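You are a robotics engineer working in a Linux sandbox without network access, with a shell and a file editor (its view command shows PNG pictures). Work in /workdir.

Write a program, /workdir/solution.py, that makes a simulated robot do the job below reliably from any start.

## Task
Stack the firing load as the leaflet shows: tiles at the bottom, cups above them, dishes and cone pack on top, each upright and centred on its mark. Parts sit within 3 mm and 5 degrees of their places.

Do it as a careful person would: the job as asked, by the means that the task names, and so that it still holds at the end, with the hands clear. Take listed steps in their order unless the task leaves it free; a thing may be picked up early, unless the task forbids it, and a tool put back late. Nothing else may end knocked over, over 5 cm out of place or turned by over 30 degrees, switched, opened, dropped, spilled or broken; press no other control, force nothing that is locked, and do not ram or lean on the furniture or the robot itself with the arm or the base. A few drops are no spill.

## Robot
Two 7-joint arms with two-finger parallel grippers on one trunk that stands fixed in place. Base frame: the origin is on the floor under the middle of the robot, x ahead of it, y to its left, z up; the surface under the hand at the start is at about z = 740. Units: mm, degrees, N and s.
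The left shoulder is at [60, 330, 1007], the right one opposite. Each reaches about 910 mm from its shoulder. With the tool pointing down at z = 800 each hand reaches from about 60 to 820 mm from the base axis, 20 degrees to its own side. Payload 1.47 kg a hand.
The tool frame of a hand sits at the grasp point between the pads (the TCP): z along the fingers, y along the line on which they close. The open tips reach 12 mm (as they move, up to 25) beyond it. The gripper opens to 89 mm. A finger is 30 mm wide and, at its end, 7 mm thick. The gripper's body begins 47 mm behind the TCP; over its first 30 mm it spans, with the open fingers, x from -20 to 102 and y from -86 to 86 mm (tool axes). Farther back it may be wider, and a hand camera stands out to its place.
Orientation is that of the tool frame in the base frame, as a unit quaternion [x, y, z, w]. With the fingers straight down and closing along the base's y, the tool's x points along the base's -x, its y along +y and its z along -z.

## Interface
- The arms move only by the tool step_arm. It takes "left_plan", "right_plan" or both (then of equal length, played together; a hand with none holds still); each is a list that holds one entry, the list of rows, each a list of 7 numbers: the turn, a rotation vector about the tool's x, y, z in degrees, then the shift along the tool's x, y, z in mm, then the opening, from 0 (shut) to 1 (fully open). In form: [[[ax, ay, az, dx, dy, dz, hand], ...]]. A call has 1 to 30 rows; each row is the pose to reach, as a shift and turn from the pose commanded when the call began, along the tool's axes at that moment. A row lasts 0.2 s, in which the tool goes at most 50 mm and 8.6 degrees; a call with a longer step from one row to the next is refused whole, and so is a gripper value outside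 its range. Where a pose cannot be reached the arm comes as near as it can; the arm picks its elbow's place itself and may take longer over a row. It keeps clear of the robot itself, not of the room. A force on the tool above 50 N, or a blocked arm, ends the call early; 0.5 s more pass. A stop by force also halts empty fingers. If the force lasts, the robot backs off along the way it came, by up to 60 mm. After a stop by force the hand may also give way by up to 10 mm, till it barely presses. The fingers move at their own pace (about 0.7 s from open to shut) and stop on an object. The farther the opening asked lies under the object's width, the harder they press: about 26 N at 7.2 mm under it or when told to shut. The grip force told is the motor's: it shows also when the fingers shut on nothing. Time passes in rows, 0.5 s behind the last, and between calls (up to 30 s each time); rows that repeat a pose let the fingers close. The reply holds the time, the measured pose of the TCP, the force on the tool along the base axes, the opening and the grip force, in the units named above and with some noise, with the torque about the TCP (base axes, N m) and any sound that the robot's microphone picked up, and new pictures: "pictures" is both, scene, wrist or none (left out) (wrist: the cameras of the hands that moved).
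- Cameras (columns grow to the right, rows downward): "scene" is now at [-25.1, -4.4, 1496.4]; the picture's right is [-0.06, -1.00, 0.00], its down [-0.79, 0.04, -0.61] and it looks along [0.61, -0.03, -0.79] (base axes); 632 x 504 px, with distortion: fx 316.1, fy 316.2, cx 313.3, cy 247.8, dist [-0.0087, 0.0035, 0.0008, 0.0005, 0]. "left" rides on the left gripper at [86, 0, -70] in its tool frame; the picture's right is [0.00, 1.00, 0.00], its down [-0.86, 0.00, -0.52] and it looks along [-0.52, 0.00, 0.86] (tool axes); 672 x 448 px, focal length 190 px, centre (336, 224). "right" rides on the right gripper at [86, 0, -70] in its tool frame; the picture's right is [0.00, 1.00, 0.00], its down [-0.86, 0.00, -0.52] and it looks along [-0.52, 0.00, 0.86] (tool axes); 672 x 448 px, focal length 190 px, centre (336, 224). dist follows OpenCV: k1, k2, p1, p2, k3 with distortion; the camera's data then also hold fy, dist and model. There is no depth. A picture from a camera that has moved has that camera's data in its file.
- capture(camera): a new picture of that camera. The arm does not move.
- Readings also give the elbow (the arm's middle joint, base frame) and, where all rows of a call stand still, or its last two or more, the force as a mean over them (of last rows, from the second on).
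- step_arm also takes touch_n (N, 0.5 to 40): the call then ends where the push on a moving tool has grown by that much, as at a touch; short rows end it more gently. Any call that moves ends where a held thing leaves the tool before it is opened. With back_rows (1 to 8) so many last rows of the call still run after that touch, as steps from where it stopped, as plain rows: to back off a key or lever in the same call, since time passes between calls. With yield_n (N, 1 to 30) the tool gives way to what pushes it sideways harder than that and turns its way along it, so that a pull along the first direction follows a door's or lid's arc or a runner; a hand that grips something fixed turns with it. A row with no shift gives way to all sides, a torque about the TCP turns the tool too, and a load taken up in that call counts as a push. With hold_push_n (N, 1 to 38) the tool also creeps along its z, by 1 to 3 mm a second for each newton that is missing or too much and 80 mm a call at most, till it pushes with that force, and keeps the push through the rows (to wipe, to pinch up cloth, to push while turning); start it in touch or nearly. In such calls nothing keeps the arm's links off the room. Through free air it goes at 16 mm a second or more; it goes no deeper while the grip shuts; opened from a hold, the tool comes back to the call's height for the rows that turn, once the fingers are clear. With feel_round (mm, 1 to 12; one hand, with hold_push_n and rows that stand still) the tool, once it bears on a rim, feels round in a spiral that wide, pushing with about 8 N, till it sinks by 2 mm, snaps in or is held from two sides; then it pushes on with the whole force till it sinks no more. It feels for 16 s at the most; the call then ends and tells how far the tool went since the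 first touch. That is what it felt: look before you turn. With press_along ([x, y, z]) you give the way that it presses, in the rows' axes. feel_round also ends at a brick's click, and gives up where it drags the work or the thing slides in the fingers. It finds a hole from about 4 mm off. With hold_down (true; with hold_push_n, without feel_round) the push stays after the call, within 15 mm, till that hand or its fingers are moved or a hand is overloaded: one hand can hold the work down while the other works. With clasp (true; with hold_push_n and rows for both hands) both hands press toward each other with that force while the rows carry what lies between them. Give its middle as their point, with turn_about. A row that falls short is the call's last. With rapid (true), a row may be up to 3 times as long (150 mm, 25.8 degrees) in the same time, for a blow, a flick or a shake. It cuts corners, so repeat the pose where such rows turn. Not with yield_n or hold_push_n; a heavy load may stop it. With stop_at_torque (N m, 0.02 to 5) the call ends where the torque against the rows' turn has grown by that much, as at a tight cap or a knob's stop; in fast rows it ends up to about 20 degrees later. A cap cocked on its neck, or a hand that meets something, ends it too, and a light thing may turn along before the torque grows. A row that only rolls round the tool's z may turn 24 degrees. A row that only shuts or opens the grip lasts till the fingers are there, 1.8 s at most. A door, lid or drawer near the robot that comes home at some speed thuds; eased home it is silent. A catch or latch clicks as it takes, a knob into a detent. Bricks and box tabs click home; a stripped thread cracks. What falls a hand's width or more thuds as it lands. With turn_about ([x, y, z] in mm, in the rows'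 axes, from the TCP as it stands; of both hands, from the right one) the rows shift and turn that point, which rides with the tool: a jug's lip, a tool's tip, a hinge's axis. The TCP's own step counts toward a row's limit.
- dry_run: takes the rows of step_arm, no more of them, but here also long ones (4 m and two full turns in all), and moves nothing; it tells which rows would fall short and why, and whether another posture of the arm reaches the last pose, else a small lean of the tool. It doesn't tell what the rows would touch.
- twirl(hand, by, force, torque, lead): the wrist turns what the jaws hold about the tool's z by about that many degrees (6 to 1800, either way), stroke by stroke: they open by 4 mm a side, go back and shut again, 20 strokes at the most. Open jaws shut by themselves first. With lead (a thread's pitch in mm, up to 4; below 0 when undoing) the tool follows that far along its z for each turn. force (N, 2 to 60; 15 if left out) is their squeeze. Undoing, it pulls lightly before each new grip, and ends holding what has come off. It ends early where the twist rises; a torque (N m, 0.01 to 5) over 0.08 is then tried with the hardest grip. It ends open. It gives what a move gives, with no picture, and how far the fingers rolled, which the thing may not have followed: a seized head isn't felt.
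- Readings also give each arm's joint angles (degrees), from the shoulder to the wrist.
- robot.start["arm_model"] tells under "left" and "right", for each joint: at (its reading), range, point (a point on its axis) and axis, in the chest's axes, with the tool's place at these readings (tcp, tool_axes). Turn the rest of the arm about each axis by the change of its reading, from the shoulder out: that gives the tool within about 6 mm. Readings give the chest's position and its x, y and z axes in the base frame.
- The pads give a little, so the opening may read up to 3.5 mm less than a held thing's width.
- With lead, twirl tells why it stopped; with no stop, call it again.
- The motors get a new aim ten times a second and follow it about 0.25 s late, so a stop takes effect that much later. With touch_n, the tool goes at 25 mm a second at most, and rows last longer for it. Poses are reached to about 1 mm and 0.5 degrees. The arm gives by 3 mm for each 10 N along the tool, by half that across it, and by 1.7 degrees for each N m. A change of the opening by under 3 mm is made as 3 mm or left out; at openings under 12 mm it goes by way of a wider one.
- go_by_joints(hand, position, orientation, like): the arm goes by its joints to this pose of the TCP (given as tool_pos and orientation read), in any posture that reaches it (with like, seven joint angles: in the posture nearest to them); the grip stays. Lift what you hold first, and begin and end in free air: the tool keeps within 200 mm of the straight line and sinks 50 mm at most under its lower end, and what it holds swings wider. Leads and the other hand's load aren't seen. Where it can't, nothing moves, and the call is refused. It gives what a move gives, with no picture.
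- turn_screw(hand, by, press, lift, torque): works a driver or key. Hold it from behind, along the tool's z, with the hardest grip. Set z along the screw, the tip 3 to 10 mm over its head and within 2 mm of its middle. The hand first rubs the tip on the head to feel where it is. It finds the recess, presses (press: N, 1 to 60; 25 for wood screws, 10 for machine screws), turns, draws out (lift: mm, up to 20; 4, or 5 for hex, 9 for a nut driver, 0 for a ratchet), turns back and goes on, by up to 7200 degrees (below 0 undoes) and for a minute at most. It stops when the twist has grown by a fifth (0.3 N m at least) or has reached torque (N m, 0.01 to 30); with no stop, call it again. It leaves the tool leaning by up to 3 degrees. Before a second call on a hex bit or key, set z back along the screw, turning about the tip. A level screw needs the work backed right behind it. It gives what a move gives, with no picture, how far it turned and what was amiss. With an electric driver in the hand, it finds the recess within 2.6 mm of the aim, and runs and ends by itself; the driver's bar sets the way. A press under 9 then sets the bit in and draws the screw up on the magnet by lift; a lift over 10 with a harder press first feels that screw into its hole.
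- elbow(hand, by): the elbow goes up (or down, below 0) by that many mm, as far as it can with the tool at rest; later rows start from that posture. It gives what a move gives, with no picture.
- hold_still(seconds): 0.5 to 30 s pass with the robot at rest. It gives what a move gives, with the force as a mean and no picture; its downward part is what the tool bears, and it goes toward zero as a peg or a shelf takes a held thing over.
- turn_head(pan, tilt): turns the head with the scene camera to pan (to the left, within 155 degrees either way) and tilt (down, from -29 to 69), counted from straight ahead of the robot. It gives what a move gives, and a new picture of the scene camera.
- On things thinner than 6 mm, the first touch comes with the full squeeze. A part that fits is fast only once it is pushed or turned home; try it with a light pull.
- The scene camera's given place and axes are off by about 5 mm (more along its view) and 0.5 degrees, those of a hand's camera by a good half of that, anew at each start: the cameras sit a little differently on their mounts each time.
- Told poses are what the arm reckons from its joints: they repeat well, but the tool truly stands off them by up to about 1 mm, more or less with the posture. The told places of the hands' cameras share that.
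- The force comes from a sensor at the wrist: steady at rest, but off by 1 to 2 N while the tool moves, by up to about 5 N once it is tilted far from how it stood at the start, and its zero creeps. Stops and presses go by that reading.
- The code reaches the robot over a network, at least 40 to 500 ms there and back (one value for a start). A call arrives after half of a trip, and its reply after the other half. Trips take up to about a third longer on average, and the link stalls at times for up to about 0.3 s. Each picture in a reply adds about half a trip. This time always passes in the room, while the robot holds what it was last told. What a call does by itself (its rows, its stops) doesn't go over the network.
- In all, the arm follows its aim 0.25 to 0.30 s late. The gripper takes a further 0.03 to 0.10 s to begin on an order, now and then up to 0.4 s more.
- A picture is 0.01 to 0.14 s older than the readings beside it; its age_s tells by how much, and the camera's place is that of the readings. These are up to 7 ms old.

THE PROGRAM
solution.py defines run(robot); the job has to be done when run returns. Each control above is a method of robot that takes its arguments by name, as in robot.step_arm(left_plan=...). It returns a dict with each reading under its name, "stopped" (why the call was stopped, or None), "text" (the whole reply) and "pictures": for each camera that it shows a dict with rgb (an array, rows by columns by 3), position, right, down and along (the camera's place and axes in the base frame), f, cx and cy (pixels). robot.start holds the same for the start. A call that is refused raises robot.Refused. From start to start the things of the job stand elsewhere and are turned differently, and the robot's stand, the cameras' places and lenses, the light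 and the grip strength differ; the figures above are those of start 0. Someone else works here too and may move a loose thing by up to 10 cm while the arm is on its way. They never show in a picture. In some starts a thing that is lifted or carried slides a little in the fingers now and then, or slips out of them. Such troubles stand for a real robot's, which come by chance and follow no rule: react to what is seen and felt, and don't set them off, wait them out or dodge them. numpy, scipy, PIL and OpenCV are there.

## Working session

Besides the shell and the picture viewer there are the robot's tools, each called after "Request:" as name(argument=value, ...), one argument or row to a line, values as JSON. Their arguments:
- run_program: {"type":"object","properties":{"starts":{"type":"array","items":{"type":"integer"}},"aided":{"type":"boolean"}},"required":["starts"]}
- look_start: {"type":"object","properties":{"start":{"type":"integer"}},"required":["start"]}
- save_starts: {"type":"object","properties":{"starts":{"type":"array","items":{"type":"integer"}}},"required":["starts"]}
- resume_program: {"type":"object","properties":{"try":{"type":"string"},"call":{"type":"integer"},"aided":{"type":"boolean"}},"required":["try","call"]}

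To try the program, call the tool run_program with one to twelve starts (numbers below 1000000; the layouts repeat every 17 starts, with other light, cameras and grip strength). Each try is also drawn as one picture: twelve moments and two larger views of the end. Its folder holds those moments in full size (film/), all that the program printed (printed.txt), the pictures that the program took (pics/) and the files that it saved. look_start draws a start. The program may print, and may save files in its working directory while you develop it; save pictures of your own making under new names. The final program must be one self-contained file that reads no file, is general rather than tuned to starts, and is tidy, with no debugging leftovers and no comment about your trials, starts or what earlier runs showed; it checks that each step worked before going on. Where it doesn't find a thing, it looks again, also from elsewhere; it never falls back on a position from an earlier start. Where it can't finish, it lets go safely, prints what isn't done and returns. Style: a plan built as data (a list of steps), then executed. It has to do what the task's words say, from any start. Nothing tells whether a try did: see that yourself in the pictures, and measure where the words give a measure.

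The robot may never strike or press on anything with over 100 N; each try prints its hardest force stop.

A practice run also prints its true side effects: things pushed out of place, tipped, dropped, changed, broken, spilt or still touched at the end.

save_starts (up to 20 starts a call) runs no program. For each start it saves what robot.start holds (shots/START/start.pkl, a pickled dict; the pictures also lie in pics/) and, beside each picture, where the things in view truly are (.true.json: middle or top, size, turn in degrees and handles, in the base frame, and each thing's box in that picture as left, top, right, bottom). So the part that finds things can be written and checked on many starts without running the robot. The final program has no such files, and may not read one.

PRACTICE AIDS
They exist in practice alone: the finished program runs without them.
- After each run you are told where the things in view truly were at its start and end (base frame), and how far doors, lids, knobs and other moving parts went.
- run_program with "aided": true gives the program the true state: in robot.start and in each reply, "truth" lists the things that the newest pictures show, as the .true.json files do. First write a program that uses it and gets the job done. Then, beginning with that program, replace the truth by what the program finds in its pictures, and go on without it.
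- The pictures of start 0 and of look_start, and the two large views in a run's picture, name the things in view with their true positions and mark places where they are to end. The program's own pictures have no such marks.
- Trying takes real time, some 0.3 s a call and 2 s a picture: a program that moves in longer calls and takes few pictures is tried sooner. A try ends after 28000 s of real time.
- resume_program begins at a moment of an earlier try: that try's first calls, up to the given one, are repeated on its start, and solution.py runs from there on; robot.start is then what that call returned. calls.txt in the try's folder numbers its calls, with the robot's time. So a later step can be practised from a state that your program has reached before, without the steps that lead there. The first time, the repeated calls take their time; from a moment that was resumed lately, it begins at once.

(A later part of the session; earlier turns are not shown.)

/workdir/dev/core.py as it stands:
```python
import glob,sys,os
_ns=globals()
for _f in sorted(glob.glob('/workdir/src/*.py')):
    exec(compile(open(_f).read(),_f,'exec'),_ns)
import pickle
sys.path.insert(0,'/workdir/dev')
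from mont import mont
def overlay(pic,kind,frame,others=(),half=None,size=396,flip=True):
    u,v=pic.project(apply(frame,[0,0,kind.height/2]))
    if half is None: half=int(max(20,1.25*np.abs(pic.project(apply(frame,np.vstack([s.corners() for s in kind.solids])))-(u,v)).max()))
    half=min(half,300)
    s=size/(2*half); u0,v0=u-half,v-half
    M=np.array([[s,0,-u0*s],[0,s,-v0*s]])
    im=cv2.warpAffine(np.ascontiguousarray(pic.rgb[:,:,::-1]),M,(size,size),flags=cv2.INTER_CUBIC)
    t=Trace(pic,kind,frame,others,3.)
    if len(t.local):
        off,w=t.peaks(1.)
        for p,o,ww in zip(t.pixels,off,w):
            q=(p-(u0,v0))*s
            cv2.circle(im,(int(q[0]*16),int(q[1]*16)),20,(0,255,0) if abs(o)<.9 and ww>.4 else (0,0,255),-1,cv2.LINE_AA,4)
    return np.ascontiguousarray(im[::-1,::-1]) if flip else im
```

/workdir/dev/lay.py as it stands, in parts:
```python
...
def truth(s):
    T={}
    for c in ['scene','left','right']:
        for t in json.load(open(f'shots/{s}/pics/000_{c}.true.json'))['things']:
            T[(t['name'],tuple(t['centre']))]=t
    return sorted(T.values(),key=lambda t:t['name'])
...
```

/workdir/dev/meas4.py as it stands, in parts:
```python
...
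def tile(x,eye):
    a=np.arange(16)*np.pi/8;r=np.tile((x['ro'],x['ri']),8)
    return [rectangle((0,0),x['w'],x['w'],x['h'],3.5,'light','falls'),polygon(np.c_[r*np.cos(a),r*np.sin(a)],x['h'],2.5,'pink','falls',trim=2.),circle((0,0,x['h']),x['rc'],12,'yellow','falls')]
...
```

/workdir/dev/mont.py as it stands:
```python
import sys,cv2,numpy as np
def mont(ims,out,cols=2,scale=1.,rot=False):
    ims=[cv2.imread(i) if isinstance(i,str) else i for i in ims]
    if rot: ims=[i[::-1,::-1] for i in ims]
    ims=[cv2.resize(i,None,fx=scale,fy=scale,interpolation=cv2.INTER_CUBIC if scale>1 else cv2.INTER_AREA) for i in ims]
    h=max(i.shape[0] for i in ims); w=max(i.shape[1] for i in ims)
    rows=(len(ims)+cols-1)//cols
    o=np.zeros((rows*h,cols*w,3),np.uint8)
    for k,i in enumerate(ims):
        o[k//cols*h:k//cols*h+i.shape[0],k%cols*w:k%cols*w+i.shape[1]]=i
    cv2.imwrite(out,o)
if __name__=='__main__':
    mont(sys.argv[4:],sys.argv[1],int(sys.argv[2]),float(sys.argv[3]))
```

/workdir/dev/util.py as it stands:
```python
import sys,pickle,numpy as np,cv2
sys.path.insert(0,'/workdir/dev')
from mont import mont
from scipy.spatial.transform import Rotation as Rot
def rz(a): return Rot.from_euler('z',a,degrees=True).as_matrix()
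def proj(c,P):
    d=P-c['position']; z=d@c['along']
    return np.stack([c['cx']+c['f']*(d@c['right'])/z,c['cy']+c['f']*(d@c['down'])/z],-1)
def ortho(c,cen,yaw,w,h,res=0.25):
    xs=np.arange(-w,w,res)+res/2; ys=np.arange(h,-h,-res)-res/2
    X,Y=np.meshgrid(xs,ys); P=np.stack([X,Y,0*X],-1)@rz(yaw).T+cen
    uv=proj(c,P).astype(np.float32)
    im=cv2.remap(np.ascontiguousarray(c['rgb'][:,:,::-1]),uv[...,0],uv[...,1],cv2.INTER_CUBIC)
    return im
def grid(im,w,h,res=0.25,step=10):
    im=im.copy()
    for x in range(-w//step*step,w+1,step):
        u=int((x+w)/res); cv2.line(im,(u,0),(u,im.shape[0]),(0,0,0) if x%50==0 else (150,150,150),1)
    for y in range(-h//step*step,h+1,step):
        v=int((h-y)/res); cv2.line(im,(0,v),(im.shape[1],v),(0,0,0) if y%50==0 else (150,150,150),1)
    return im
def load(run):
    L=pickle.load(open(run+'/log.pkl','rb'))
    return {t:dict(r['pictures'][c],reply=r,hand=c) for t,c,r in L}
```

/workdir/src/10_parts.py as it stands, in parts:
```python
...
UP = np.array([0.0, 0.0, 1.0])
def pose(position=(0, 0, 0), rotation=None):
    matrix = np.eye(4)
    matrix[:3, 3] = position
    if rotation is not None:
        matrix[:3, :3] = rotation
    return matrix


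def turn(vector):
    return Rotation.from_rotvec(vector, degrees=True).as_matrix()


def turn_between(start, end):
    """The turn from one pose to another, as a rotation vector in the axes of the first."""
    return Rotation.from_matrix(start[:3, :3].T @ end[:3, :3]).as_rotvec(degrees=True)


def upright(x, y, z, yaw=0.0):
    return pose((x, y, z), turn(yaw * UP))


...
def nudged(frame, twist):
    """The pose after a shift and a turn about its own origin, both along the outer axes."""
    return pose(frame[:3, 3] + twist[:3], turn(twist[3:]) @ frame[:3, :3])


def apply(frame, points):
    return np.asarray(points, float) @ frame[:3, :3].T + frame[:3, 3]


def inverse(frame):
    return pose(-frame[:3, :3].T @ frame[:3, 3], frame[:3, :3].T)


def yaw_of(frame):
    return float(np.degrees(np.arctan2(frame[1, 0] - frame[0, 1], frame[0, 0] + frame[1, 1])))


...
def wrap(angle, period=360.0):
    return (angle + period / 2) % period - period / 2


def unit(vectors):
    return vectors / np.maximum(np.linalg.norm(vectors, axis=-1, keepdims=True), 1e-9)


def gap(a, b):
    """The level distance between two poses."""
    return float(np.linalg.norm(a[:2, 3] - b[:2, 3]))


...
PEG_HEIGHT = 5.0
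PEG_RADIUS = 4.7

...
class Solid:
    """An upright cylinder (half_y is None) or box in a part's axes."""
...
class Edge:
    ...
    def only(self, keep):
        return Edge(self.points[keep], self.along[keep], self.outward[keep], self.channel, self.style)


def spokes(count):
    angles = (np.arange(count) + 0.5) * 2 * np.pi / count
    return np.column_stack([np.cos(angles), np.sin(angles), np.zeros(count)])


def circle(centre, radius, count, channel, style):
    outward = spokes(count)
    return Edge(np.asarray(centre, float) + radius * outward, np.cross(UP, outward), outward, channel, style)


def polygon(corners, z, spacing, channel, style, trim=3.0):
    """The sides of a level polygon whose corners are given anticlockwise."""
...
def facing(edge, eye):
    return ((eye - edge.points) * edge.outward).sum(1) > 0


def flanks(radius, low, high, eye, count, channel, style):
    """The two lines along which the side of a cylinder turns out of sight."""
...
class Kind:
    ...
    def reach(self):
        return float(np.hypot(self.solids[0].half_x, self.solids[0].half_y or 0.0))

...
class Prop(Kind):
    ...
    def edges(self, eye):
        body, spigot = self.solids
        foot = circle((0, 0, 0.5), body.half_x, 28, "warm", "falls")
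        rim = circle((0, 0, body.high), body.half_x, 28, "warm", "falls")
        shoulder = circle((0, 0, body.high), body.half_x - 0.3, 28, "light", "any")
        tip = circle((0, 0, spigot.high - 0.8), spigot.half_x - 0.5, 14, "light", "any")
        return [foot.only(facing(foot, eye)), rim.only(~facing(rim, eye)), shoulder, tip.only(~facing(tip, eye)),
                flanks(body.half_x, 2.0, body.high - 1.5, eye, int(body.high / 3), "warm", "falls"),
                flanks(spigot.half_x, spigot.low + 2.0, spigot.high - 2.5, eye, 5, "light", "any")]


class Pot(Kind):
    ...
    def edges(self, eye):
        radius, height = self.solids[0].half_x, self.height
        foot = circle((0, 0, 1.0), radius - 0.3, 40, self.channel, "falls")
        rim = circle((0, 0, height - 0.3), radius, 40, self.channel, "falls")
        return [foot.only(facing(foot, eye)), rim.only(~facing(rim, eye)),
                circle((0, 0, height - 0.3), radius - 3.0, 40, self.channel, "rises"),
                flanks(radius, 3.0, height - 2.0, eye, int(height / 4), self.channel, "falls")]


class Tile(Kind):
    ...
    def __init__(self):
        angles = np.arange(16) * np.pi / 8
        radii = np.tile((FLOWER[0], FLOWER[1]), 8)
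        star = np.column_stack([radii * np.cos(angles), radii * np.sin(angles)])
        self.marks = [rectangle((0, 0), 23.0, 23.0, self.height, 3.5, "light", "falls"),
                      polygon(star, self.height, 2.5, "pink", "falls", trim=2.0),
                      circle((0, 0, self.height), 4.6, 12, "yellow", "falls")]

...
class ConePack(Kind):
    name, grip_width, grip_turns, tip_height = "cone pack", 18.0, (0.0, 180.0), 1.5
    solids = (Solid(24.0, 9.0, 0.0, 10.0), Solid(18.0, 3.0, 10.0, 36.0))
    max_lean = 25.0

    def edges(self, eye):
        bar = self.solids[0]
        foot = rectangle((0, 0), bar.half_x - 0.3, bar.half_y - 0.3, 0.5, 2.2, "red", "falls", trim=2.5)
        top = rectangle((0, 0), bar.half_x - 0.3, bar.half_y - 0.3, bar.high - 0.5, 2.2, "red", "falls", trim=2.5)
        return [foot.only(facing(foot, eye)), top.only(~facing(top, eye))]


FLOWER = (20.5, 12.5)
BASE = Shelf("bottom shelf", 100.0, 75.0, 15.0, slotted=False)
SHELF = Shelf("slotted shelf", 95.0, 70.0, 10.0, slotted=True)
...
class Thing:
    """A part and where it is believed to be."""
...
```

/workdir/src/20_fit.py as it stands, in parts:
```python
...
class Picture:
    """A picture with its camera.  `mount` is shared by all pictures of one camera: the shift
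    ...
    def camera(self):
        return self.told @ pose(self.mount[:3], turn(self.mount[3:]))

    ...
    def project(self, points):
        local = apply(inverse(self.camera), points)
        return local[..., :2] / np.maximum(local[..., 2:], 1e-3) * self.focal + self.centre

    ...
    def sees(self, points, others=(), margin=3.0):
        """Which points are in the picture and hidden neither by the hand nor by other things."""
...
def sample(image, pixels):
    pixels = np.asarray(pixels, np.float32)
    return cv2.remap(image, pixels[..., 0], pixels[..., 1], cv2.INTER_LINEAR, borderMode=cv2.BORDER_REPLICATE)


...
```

```bash
cd /workdir; head -52 $(ls -d runs/*_start0 | tail -1)/printed.txt | cut -c1-110
```

```text
go 2.6 [500.1, 199.9, 899.7] [-0.501, 0.866, 0.002, 0.001] F [0.1, 0.0, 0.4] w 88.7 None
go 5.1 [499.8, 199.9, 900.5] [-0.001, 1.0, -0.001, -0.001] F [0.0, 0.1, 0.2] w 88.7 None
zero 6.0 [499.7, 200.0, 900.6] [0.0, 1.0, -0.001, -0.001] F [0.0, 0.1, 0.1] w 88.7 None
zero 6.9 [499.7, 200.0, 900.6] [0.0, 1.0, -0.001, -0.001] F [0.0, 0.0, 0.2] w 88.7 None
zero 7.8 [499.7, 200.0, 900.6] [0.0, 1.0, -0.001, -0.001] F [0.0, 0.0, 0.0] w 88.7 None
x.3 8.8 [499.7, 200.0, 900.6] [0.0, 1.0, -0.001, -0.001] F [-0.1, 0.1, 0.1] w 88.7 None
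x.3 9.7 [499.7, 200.0, 900.6] [0.0, 1.0, -0.001, -0.001] F [0.0, 0.0, 0.1] w 88.7 None
x.3 10.6 [498.8, 200.1, 900.8] [-0.001, 1.0, -0.001, -0.001] F [0.1, 0.1, 0.1] w 88.7 None
x.3 11.5 [498.7, 200.1, 900.8] [0.0, 1.0, -0.001, -0.001] F [0.1, 0.0, 0.1] w 88.7 None
y1 12.4 [499.0, 201.2, 900.7] [0.0, 1.0, -0.001, -0.001] F [0.0, -0.1, 0.0] w 88.7 None
y1 13.4 [498.8, 202.3, 900.8] [0.0, 1.0, -0.001, -0.001] F [0.2, -0.1, 0.0] w 88.7 None
y1 14.3 [498.8, 203.2, 900.7] [0.0, 1.0, -0.001, -0.001] F [0.3, -0.2, 0.1] w 88.7 None
y1 15.3 [499.0, 204.0, 900.6] [0.0, 1.0, -0.001, -0.001] F [0.1, -0.2, 0.0] w 88.7 None
z3 16.3 [498.7, 204.2, 897.5] [-0.001, 1.0, -0.001, -0.002] F [0.3, -0.2, 0.0] w 88.7 None
z3 17.2 [498.9, 204.4, 894.0] [0.0, 1.0, -0.001, -0.001] F [0.1, 0.0, 0.0] w 88.7 None
z3 18.1 [499.0, 204.3, 891.0] [0.0, 1.0, -0.001, -0.001] F [0.1, 0.0, 0.3] w 88.7 None
z3 19.1 [499.2, 203.9, 888.0] [0.0, 1.0, -0.001, -0.001] F [0.3, 0.0, 0.4] w 88.7 None
z10 20.0 [498.6, 203.8, 878.0] [-0.001, 1.0, -0.001, -0.002] F [0.2, 0.1, 0.1] w 88.7 None
z10 21.0 [498.6, 204.2, 868.0] [0.0, 1.0, -0.001, -0.001] F [0.3, 0.1, 0.0] w 88.7 None
z10 21.9 [498.5, 203.6, 858.0] [-0.001, 1.0, -0.001, -0.002] F [0.2, -0.1, 0.0] w 88.7 None
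z-10 slow 23.6 [498.6, 203.8, 868.3] [-0.001, 1.0, -0.001, -0.001] F [0.3, 0.2, 0.0] w 88.7 None
z-10 slow 25.4 [498.6, 204.0, 878.0] [0.0, 1.0, -0.001, -0.001] F [0.3, 0.0, 0.2] w 88.7 None
z-10 slow 27.3 [498.5, 204.0, 888.1] [0.0, 1.0, -0.001, -0.001] F [0.2, 0.0, 0.0] w 88.7 None
z10 touch 29.0 [498.5, 203.9, 877.6] [0.0, 1.0, -0.001, -0.001] F [0.3, 0.1, 0.1] w 88.7 None
z10 touch 30.7 [498.8, 203.8, 868.2] [-0.001, 1.0, -0.001, -0.001] F [0.2, 0.0, 0.1] w 88.7 None
z10 touch 32.5 [498.9, 203.7, 858.0] [-0.001, 1.0, -0.001, -0.001] F [0.2, -0.1, 0.2] w 88.7 None
z40 33.4 [498.7, 203.4, 898.8] [0.0, 1.0, -0.002, 0.0] F [0.7, 0.2, 0.0] w 88.7 None
z40 34.3 [499.5, 204.1, 858.2] [-0.001, 1.0, -0.001, -0.002] F [0.3, 0.0, -0.1] w 88.7 None
z40 35.2 [498.7, 204.5, 898.6] [0.0, 1.0, -0.002, 0.0] F [-0.2, 0.1, 0.3] w 88.7 None
z40 36.2 [498.9, 204.3, 858.8] [-0.001, 1.0, -0.001, -0.002] F [0.4, 0.2, 0.2] w 88.7 None
z40 hold 37.5 [498.9, 204.0, 898.0] [0.0, 1.0, -0.001, -0.001] F [0.1, -0.3, -0.1] w 88.7 None
z40 hold 38.9 [498.8, 204.0, 858.4] [0.0, 1.0, -0.001, -0.001] F [0.4, 0.0, 0.3] w 88.7 None
z40 hold 40.2 [498.3, 204.3, 897.9] [0.0, 1.0, -0.002, 0.0] F [0.2, 0.0, 0.0] w 88.7 None
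z40 hold 41.5 [498.8, 204.1, 858.3] [0.0, 1.0, -0.002, 0.0] F [0.0, -0.1, 0.1] w 88.7 None
z40 ease 43.0 [499.0, 203.6, 898.3] [0.0, 1.0, -0.002, 0.0] F [0.3, 0.0, 0.1] w 88.7 None
z40 ease 44.5 [498.9, 203.5, 858.2] [0.0, 1.0, -0.002, 0.0] F [0.1, 0.1, 0.1] w 88.7 None
z40 ease 46.1 [498.7, 203.5, 898.3] [0.0, 1.0, -0.002, 0.0] F [0.3, 0.0, -0.1] w 88.7 None
z40 ease 47.6 [498.3, 203.3, 858.7] [0.0, 1.0, -0.002, 0.0] F [0.5, 0.0, 0.3] w 88.7 None
rz.3 48.5 [498.6, 203.6, 858.8] [0.0, 1.0, -0.002, 0.0] F [0.1, 0.2, 0.3] w 88.7 None
rz.3 49.5 [498.6, 203.5, 858.9] [-0.004, 1.0, -0.002, 0.0] F [0.3, 0.2, 0.1] w 88.7 None
rz.3 50.4 [498.6, 203.6, 858.8] [-0.004, 1.0, -0.002, 0.0] F [0.3, 0.1, 0.1] w 88.7 None
ry.3 51.4 [498.7, 203.6, 858.9] [-0.009, 1.0, -0.001, -0.004] F [0.2, -0.1, 0.1] w 88.7 None
ry.3 52.3 [498.6, 203.5, 858.8] [-0.009, 1.0, -0.002, -0.004] F [0.1, -0.1, 0.2] w 88.7 None
loop 55.7 [549.7, 100.2, 879.3] [-0.706, 0.708, 0.001, -0.002] F [0.2, 0.2, 0.1] w 88.7 None
loop 56.6 [549.7, 100.2, 880.4] [-0.705, 0.709, -0.003, 0.0] F [0.3, 0.0, -0.2] w 88.7 None
loop 57.5 [550.3, 99.4, 879.4] [0.708, -0.706, -0.004, -0.001] F [0.3, -0.1, 0.1] w 88.7 None
g 58.7 [600.8, 100.7, 880.4] [0.708, -0.706, -0.002, 0.002] F [0.0, 0.1, 0.0] w 44.8 None
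time: 58.7
left_tool_pos: [600.8, 100.7, 880.4]
left_orientation: [0.708, -0.706, -0.002, 0.002]
left_wrist_force: [0.0, 0.1, 0.0]
left_wrist_torque: [-0.03, -0.01, 0.01]
```

```bash
cd /workdir; python3 - <<'E'
import re
p='src/10_parts.py'; s=open(p).read()
s=s.replace('''        foot = circle((0, 0, 1.0), radius - 0.3, 40, self.channel, "falls")
        rim = circle((0, 0, height - 0.3), radius, 40, self.channel, "falls")
        return [foot.only(facing(foot, eye)), rim.only(~facing(rim, eye)),
                circle((0, 0, height - 0.3), radius - 3.0, 40, self.channel, "rises"),
                flanks(radius, 3.0, height - 2.0, eye, int(height / 4), self.channel, "falls")]''',
'''        foot = circle((0, 0, 5.5), radius - 1.6, 40, self.channel, "falls")
        rim = circle((0, 0, height + 0.7), radius - 0.2, 40, self.channel, "falls")
        return [foot.only(facing(foot, eye)), rim.only(~facing(rim, eye)),
                circle((0, 0, height + 0.3), radius - 3.9, 40, self.channel, "rises"),
                flanks(radius - 0.3, 8.0, height - 2.0, eye, int(height / 5), self.channel, "falls")]''')
s=s.replace('''        radii = np.tile((FLOWER[0], FLOWER[1]), 8)''','''        radii = np.tile((18.3, 13.6), 8)''').replace('FLOWER = (20.5, 12.5)\n','')
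s=s.replace('polygon(star, self.height, 2.5, "pink", "falls", trim=2.0)','polygon(star, self.height, 2.5, "pink", "falls", trim=2.3)')
s=s.replace('Solid(24.0, 9.0, 0.0, 10.0), Solid(18.0, 3.0, 10.0, 36.0)','Solid(24.0, 9.0, 0.0, 12.0), Solid(18.0, 3.0, 12.0, 36.0)')
s=s.replace('bar.half_x - 0.3, bar.half_y - 0.3, 0.5,','bar.half_x - 0.8, bar.half_y - 0.7, 0.5,').replace('bar.half_x - 0.3, bar.half_y - 0.3, bar.high - 0.5,','bar.half_x - 0.6, bar.half_y - 0.7, bar.high + 0.3,')
s=s.replace('PEG_RADIUS = 4.7','PEG_RADIUS = 4.5').replace('circle((0, 0, spigot.high - 0.8), spigot.half_x - 0.5,','circle((0, 0, spigot.high), spigot.half_x - 1.1,')
open(p,'w').write(s)
E
cat > src/30_hand.py <<'E'
# ------------------------------------------------------------------------------------------
# The hands
# ------------------------------------------------------------------------------------------

FULL_OPENING = 88.7
FINGERS_DOWN = np.diag([-1.0, 1.0, -1.0])
ARM_LENGTH = 649.0            # from the shoulder to the wrist, stretched
WRIST_BACK, WRIST_ASIDE = 247.0, 76.0
ROLL_RANGE = (-8.0, 325.0)    # of the hand's yaw against the bearing from its shoulder


class Setback(Exception):
    """Something did not go as it should; the step is begun anew after a fresh look."""


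def tool_axes(yaw, lean=0.0):
    """Fingers down, leaning about the closing line; above zero the camera's side goes down."""
    return turn(yaw * UP) @ FINGERS_DOWN @ turn((0, -lean, 0))


def tool_yaw(frame):
    return yaw_of(frame[:3, :3] @ FINGERS_DOWN)


def tip_reach(opening):
    """How far the fingertips reach beyond the TCP; they swing on links."""
    return np.sqrt(55.0 ** 2 - (opening / 2 - 8.9) ** 2) - 29.6


def gripper_boxes(opening):
    """The gripper as boxes in the tool's axes: (x from, x to, y from, y to, z from, z to)."""
    tip, inner = tip_reach(opening), opening / 2
    finger = [(-15.0, 15.0, inner, inner + 7.0, tip - 38.0, tip),
              (-9.0, 9.0, inner + 7.0, inner + 13.0, tip - 38.0, tip - 9.0),
              (-15.0, 15.0, inner + 2.0, inner + 22.0, tip - 60.0, tip - 38.0),
              (-15.0, 15.0, inner + 22.0, inner + 36.0, tip - 70.0, tip - 50.0)]
    mirrored = [(x0, x1, -y1, -y0, z0, z1) for x0, x1, y0, y1, z0, z1 in finger]
    return finger + mirrored + [(-22.0, 26.0, -inner - 44.0, inner + 44.0, -77.0, -47.0)]


def gripper_points(opening):
    """Points all over the gripper, its camera and the wrist behind them."""
    boxes = gripper_boxes(opening) + [(26.0, 104.0, -26.0, 26.0, -77.0, -47.0),
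                                      (-42.0, 104.0, -42.0, 42.0, -170.0, -77.0),
                                      (-24.0, 24.0, -72.0, 72.0, -110.0, -77.0)]
    points = []
    for box in boxes:
        spacing = 8.0 if box[5] > -40 else 16.0 if box[5] > -60 else 32.0
        axes = [np.linspace(box[i], box[i + 1], int((box[i + 1] - box[i]) / spacing) + 2) for i in (0, 2, 4)]
        grid = np.stack(np.meshgrid(*axes), -1).reshape(-1, 3)
        on_edge = (np.isclose(grid, box[0::2]) | np.isclose(grid, box[1::2]))
        points.append(grid[(on_edge.sum(1) > 1) | np.isclose(grid[:, 2], box[5])])
    return np.vstack(points)


class Hand:
    """One arm: its readings, straight moves of its tool, its grip and its camera."""

    def __init__(self, robot, name):
        self.robot, self.name = robot, name
        self.side = 1.0 if name == "left" else -1.0
        self.mount = np.zeros(6)
        self.asked = FULL_OPENING
        self.read(robot.start)
        self.aim = self.pose
        chest = pose(robot.start["chest position"], np.array(robot.start["chest axes"], float).T)
        self.shoulder = apply(chest, robot.start["arm_model"][name]["point"][0])
        self.held = None        # the thing in the fingers
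        self.in_hand = None     # its pose in the tool's axes

    def read(self, reply):
        self.pose = pose(reply[self.name + "_tool_pos"],
                         Rotation.from_quat(reply[self.name + "_orientation"]).as_matrix())
        self.opening = float(reply[self.name + "_gripper_width"])
        self.force = np.array(reply[self.name + "_wrist_force"], float)
        self.stopped = reply.get("stopped")

    def picture(self, data):
        blockers = []
        for x0, x1, y0, y1, z0, z1 in gripper_boxes(self.opening):
            frame = self.pose @ pose(((x0 + x1) / 2, (y0 + y1) / 2, 0))
            blockers.append((frame, Solid((x1 - x0) / 2 + 1.0, (y1 - y0) / 2 + 1.0, z0 - 1.0, z1 + 1.0)))
        return Picture(data, self.mount, self, blockers)

    def look(self):
        return self.picture(self.robot.capture(camera=self.name)["pictures"][self.name])

    def roll(self, frame):
        """The tool's yaw, unwrapped in the way that the wrist turns."""
        bearing = np.degrees(np.arctan2(*(frame[:2, 3] - self.shoulder[:2])[::-1]))
        middle = np.mean(ROLL_RANGE)
        against = wrap(self.side * (tool_yaw(frame) - bearing) - middle) + middle
        return bearing + self.side * against, against

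    def spare_reach(self, frame):
        """By how much the arm could still stretch at this pose; below zero it is out of reach."""
        if not ROLL_RANGE[0] <= self.roll(frame)[1] <= ROLL_RANGE[1]:
            return -1000.0
        to_wrist = frame[:3, 3] - WRIST_BACK * frame[:3, 2] - self.shoulder
        along = to_wrist @ frame[:3, 2]
        aside = np.linalg.norm(to_wrist - along * frame[:3, 2]) - WRIST_ASIDE
        return ARM_LENGTH - float(np.hypot(along, aside))

    def between(self, start, end, speed, spin):
        """Poses, one a row, on the straight way from one pose to another."""
        yaws = self.roll(start)[0], self.roll(end)[0]
        tilts = [turn(-yaw * UP) @ frame[:3, :3] for yaw, frame in zip(yaws, (start, end))]
        swing = Rotation.from_matrix(tilts[0].T @ tilts[1]).as_rotvec(degrees=True)
        shift = end[:3, 3] - start[:3, 3]
        angle = np.hypot(yaws[1] - yaws[0], np.linalg.norm(swing))
        count = int(np.ceil(max(np.linalg.norm(shift) / speed, angle / spin, 1e-6)))
        return [pose(start[:3, 3] + t * shift, turn((yaws[0] + t * (yaws[1] - yaws[0])) * UP) @ tilts[0] @ turn(t * swing))
                for t in np.arange(1, count + 1) / count]

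    def play(self, frames, **options):
        """Runs through the poses; False if the robot ended the move early."""
        while frames:
            rows = []
            for frame in frames[:30]:
                spin = turn_between(self.aim, frame)
                if np.linalg.norm(spin) > 160:
                    break
                shift = apply(inverse(self.aim), frame[:3, 3])
                rows.append([*map(float, spin), *map(float, shift), float(self.asked / FULL_OPENING)])
            self.read(self.robot.step_arm(**{self.name + "_plan": [rows]}, **options))
            reached, frames = frames[len(rows) - 1], frames[len(rows):]
            error = np.concatenate([self.pose[:3, 3] - reached[:3, 3], reached[:3, :3] @ turn_between(reached, self.pose)])
            if self.stopped:
                note(self.name, "stopped:", self.stopped, self.pose[:3, 3], self.force)  # DBG
                self.aim = self.pose
                return False
            # Rows count from the pose last asked for, so only a part of the error is taken over.
            self.aim = nudged(reached, 0.4 * error)
            if np.linalg.norm(error[:3]) > 5 or np.linalg.norm(error[3:]) > 3:
                note(self.name, "fell short", error)  # DBG
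                self.aim, self.stopped = self.pose, "it fell short"
                return False
        return True

    def move(self, *targets, speed=35.0, spin=7.5, **options):
        frames, start = [], self.aim
        for target in targets:
            frames += self.between(start, target, speed, spin)
            start = target
        return self.play(frames + [start], **options)

    def go(self, *targets, **options):
        if not self.move(*targets, **options):
            raise Setback(f"the {self.name} hand stopped on its way: {self.stopped}")

    def settle(self, target, within=0.45):
        """Goes to a pose nearby, and corrects till it is there."""
        for _ in range(4):
            self.go(target, speed=8.0, spin=2.0)
            if gap(self.pose, target) < within and np.linalg.norm(turn_between(self.pose, target)) < 0.4:
                return

    def grip(self, opening):
        self.asked = float(np.clip(opening, 0, FULL_OPENING))
        return self.play([self.aim] * 2)


E
cat > dev/g.py <<'E'
from core import *
import util
D=util.load('runs/004_start0');E=util.load('runs/003_start0')
kl,kr=pickle.load(open('dev/k0.pkl','rb'))
M={'scene':np.zeros(6),'left':kl[:6],'right':kr[:6]}
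a=np.radians(31.11)
NOM=pose((86.1,0,-70),np.array([[0,1,0],[-np.cos(a),0,-np.sin(a)],[-np.sin(a),0,np.cos(a)]]).T)
ims=[]
for n,w in [('open1.0',88.7),('open0.6',52.7),('p_grip',23.9),('s0',88.7)]:
    c=D[n]; p=Picture(c,M[c['hand']]); T=p.told@inverse(NOM)
    im=cv2.resize(np.ascontiguousarray((255*(p.rgb[:,:,::-1]/255.)**.6).astype(np.uint8)),None,fx=2,fy=2,interpolation=cv2.INTER_CUBIC)
    for b in gripper_boxes(w):
        C=np.array([[b[i],b[2+j],b[4+k]] for i in(0,1) for j in(0,1) for k in(0,1)])
        uv=p.project(apply(T,C))*2+.5
        for i in range(8):
            for j in(1,2,4):
                if not i&j: cv2.line(im,tuple(uv[i].astype(int).tolist()),tuple(uv[i+j].astype(int).tolist()),(0,255,255),1)
    ims.append(im[460:,250:1100])
mont(ims,'dev/a.png',2,1)
print(len(gripper_points(40)))
E
python3 dev/g.py
```

```text
498
```

View /workdir/dev/a.png

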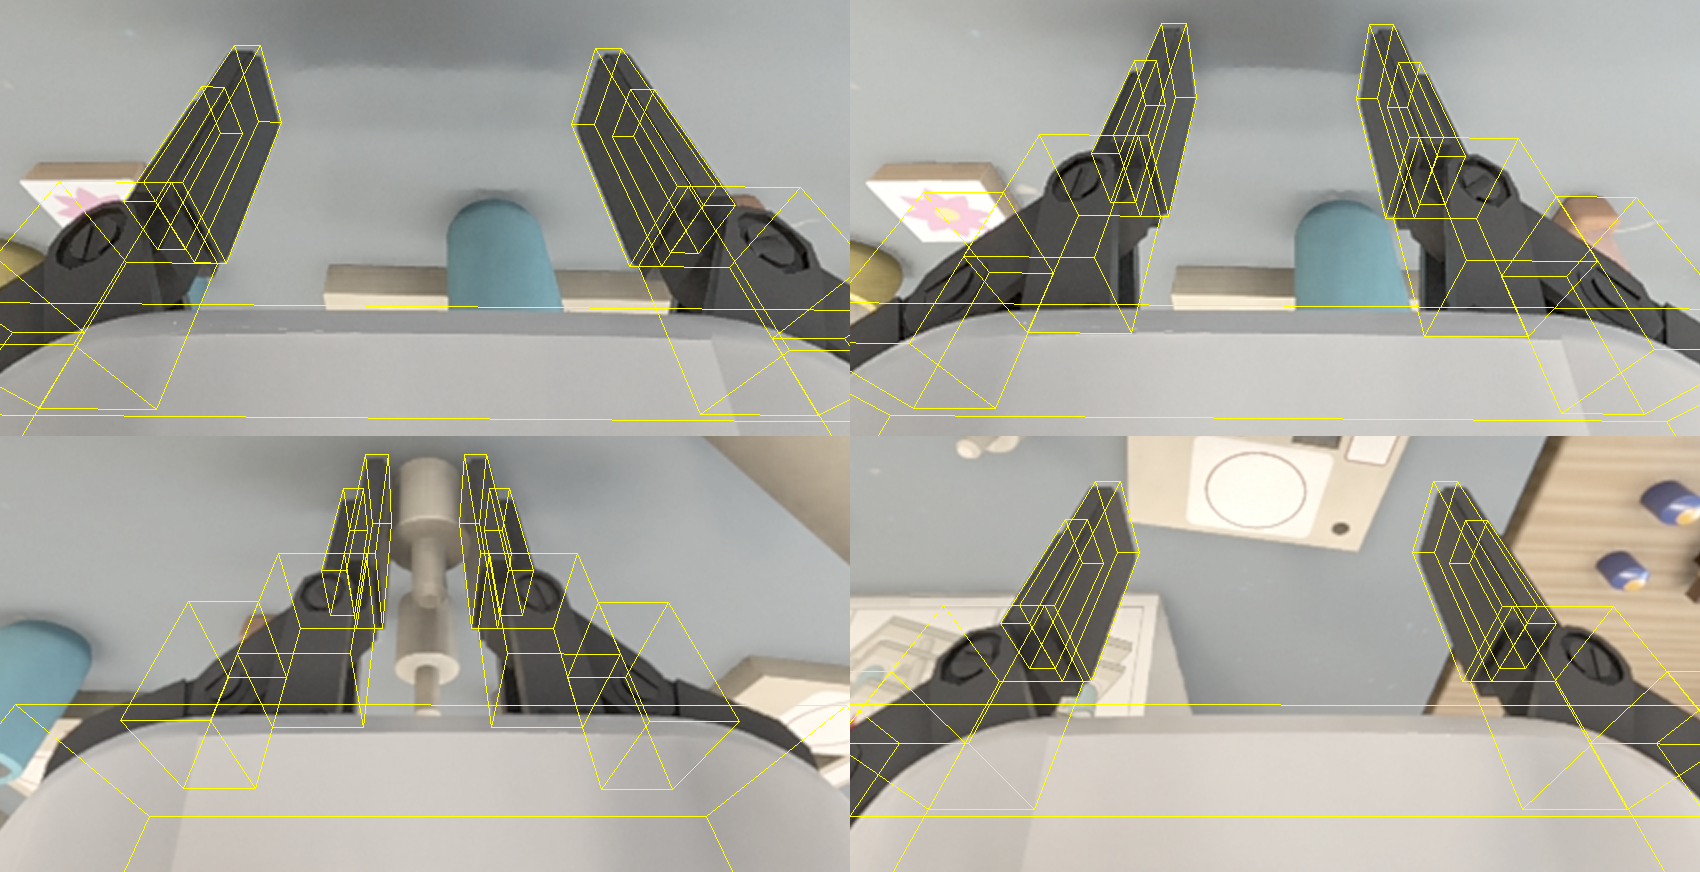

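```bash
cd /workdir; cat >> dev/core.py <<'E'
import json
KINDS={'bottom kiln shelf':BASE,'slotted kiln shelf':SHELF,'short kiln prop':SHORT_PROP,'tall kiln prop':TALL_PROP,'unfired pink tile':TILE,'unfired teal cup':CUP,'unfired yellow dish':DISH,'cone pack':CONES}
def true_things(s):
    from lay import truth
    return [Thing(KINDS[t['name']],upright(t['centre'][0],t['centre'][1],740,t['yaw'])) for t in truth(s)]
class FakeRobot:
    def __init__(s,start): s.start=start
def start_pics(s):
    d=pickle.load(open(f'/workdir/shots/{s}/start.pkl','rb')); r=FakeRobot(d)
    return [Hand(r,h).picture(d['pictures'][h]) for h in('left','right')]+[Picture(d['pictures']['scene'],np.zeros(6))]
SHOTS=sorted(int(x) for x in os.listdir('/workdir/shots'))
E
cat > dev/col.py <<'E'
from core import *
S={}
def add(k,v): S.setdefault(k,[]).append(v)
for s in SHOTS:
    T=true_things(s)
    for p in start_pics(s)[:2]:
        L=np.log(cv2.GaussianBlur(p.rgb.astype(np.float32),(0,0),.6)+8)
        F=np.dstack([L[...,0]-L[...,2],L[...,1]-(L[...,0]+L[...,2])/2,L.mean(2)])
        def at(P,others):
            ok=p.sees(P,others)&(np.linalg.norm(P-p.eye,axis=1)<480)
            return sample(F,p.project(P[ok])[None])[0] if ok.any() else np.zeros((0,3))
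        c=T[0].pose[:3,3]
        G=np.stack(np.meshgrid(np.arange(-200,120,15.),np.arange(-400,300,15.),[0.]),-1).reshape(-1,3)+c
        tb=at(G,T); ref=np.median(tb,0); add('ref',ref[None]); add('table',tb-ref)
        for t in T:
            o=[u for u in T if u is not t]; k=t.kind; eye=apply(inverse(t.pose),p.eye); d=unit(eye*[1,1,0])
            pts={}
            if isinstance(k,Shelf): pts={'shelf':[(x,y,k.height) for x in(-50,50) for y in(-55,55)],'white':[(x,0,k.height) for x in(-59,59)]}
            elif isinstance(k,Prop): pts={'prop':[(0,0,z) for z in np.arange(8,k.shoulder,6)],'propfoot':[(0,0,3)]}
            elif isinstance(k,Pot): pts={k.name:list((k.reach-1.7)*spokes(8)+[0,0,k.height]),k.name+'in':[(0,0,k.height)]}
            elif k is TILE: pts={'pink':list(9*spokes(6)+[0,0,9]),'tilew':[(x,y,9) for x in(-18,18) for y in(-18,18)]}
            else: pts={'cone':[(x,y,9) for x in(-20,-7,7,20) for y in(-5,5)]}
            for n,P in pts.items(): add(n,at(apply(t.pose,P),o)-ref)
np.set_printoptions(precision=2,suppress=True,linewidth=150)
for k,v in S.items():
    v=np.vstack(v); print('%-9s'%k,len(v),*[np.percentile(v[:,i],[2,15,50,85,98]) for i in range(3)])
E
python3 dev/col.py
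```

```text
ref       74 [-0.11 -0.05  0.02  0.09  0.14] [-0.01  0.01  0.02  0.04  0.04] [4.68 4.79 4.9  5.04 5.21]
table     20639 [-0.03 -0.01  0.    0.01  0.15] [-0.01 -0.    0.    0.    0.02] [-0.23 -0.09  0.    0.05  0.12]
shelf     248 [0.21 0.25 0.26 0.28 0.29] [0.01 0.02 0.02 0.03 0.03] [0.31 0.34 0.37 0.43 0.47]
white     126 [-0.02  0.05  0.1   0.13  0.14] [-0.03 -0.01 -0.    0.    0.01] [0.46 0.51 0.58 0.64 0.68]
cone      444 [0.07 0.25 0.49 0.6  0.66] [-0.08 -0.06 -0.04 -0.02  0.04] [-0.66 -0.34 -0.2  -0.08  0.12]
prop      1917 [0.14 0.19 0.23 0.28 0.33] [0.01 0.01 0.02 0.03 0.04] [-0.24 -0.03  0.18  0.32  0.42]
propfoot  274 [0.12 0.19 0.24 0.28 0.31] [0.01 0.01 0.02 0.03 0.03] [-0.4  -0.2   0.07  0.26  0.39]
pink      448 [0.11 0.18 0.21 0.28 0.4 ] [-0.25 -0.23 -0.19 -0.14 -0.03] [0.08 0.19 0.29 0.36 0.46]
tilew     298 [0.02 0.05 0.07 0.1  0.12] [-0.03 -0.02 -0.01 -0.01  0.  ] [-0.22  0.32  0.46  0.55  0.61]
cup       610 [-0.42 -0.28 -0.18 -0.09  0.08] [0.   0.04 0.07 0.1  0.14] [-0.59 -0.25 -0.03  0.11  0.22]
cupin     76 [0.07 0.11 0.16 0.2  0.21] [-0.01 -0.01  0.    0.02  0.03] [-0.79 -0.64 -0.52 -0.37 -0.26]
dish      435 [0.1  0.27 0.45 0.63 0.96] [0.   0.04 0.09 0.15 0.27] [-0.47 -0.2   0.05  0.19  0.29]
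dishin    56 [0.12 0.13 0.15 0.17 0.18] [-0.01 -0.01 -0.    0.    0.  ] [0.13 0.19 0.25 0.31 0.33]
```

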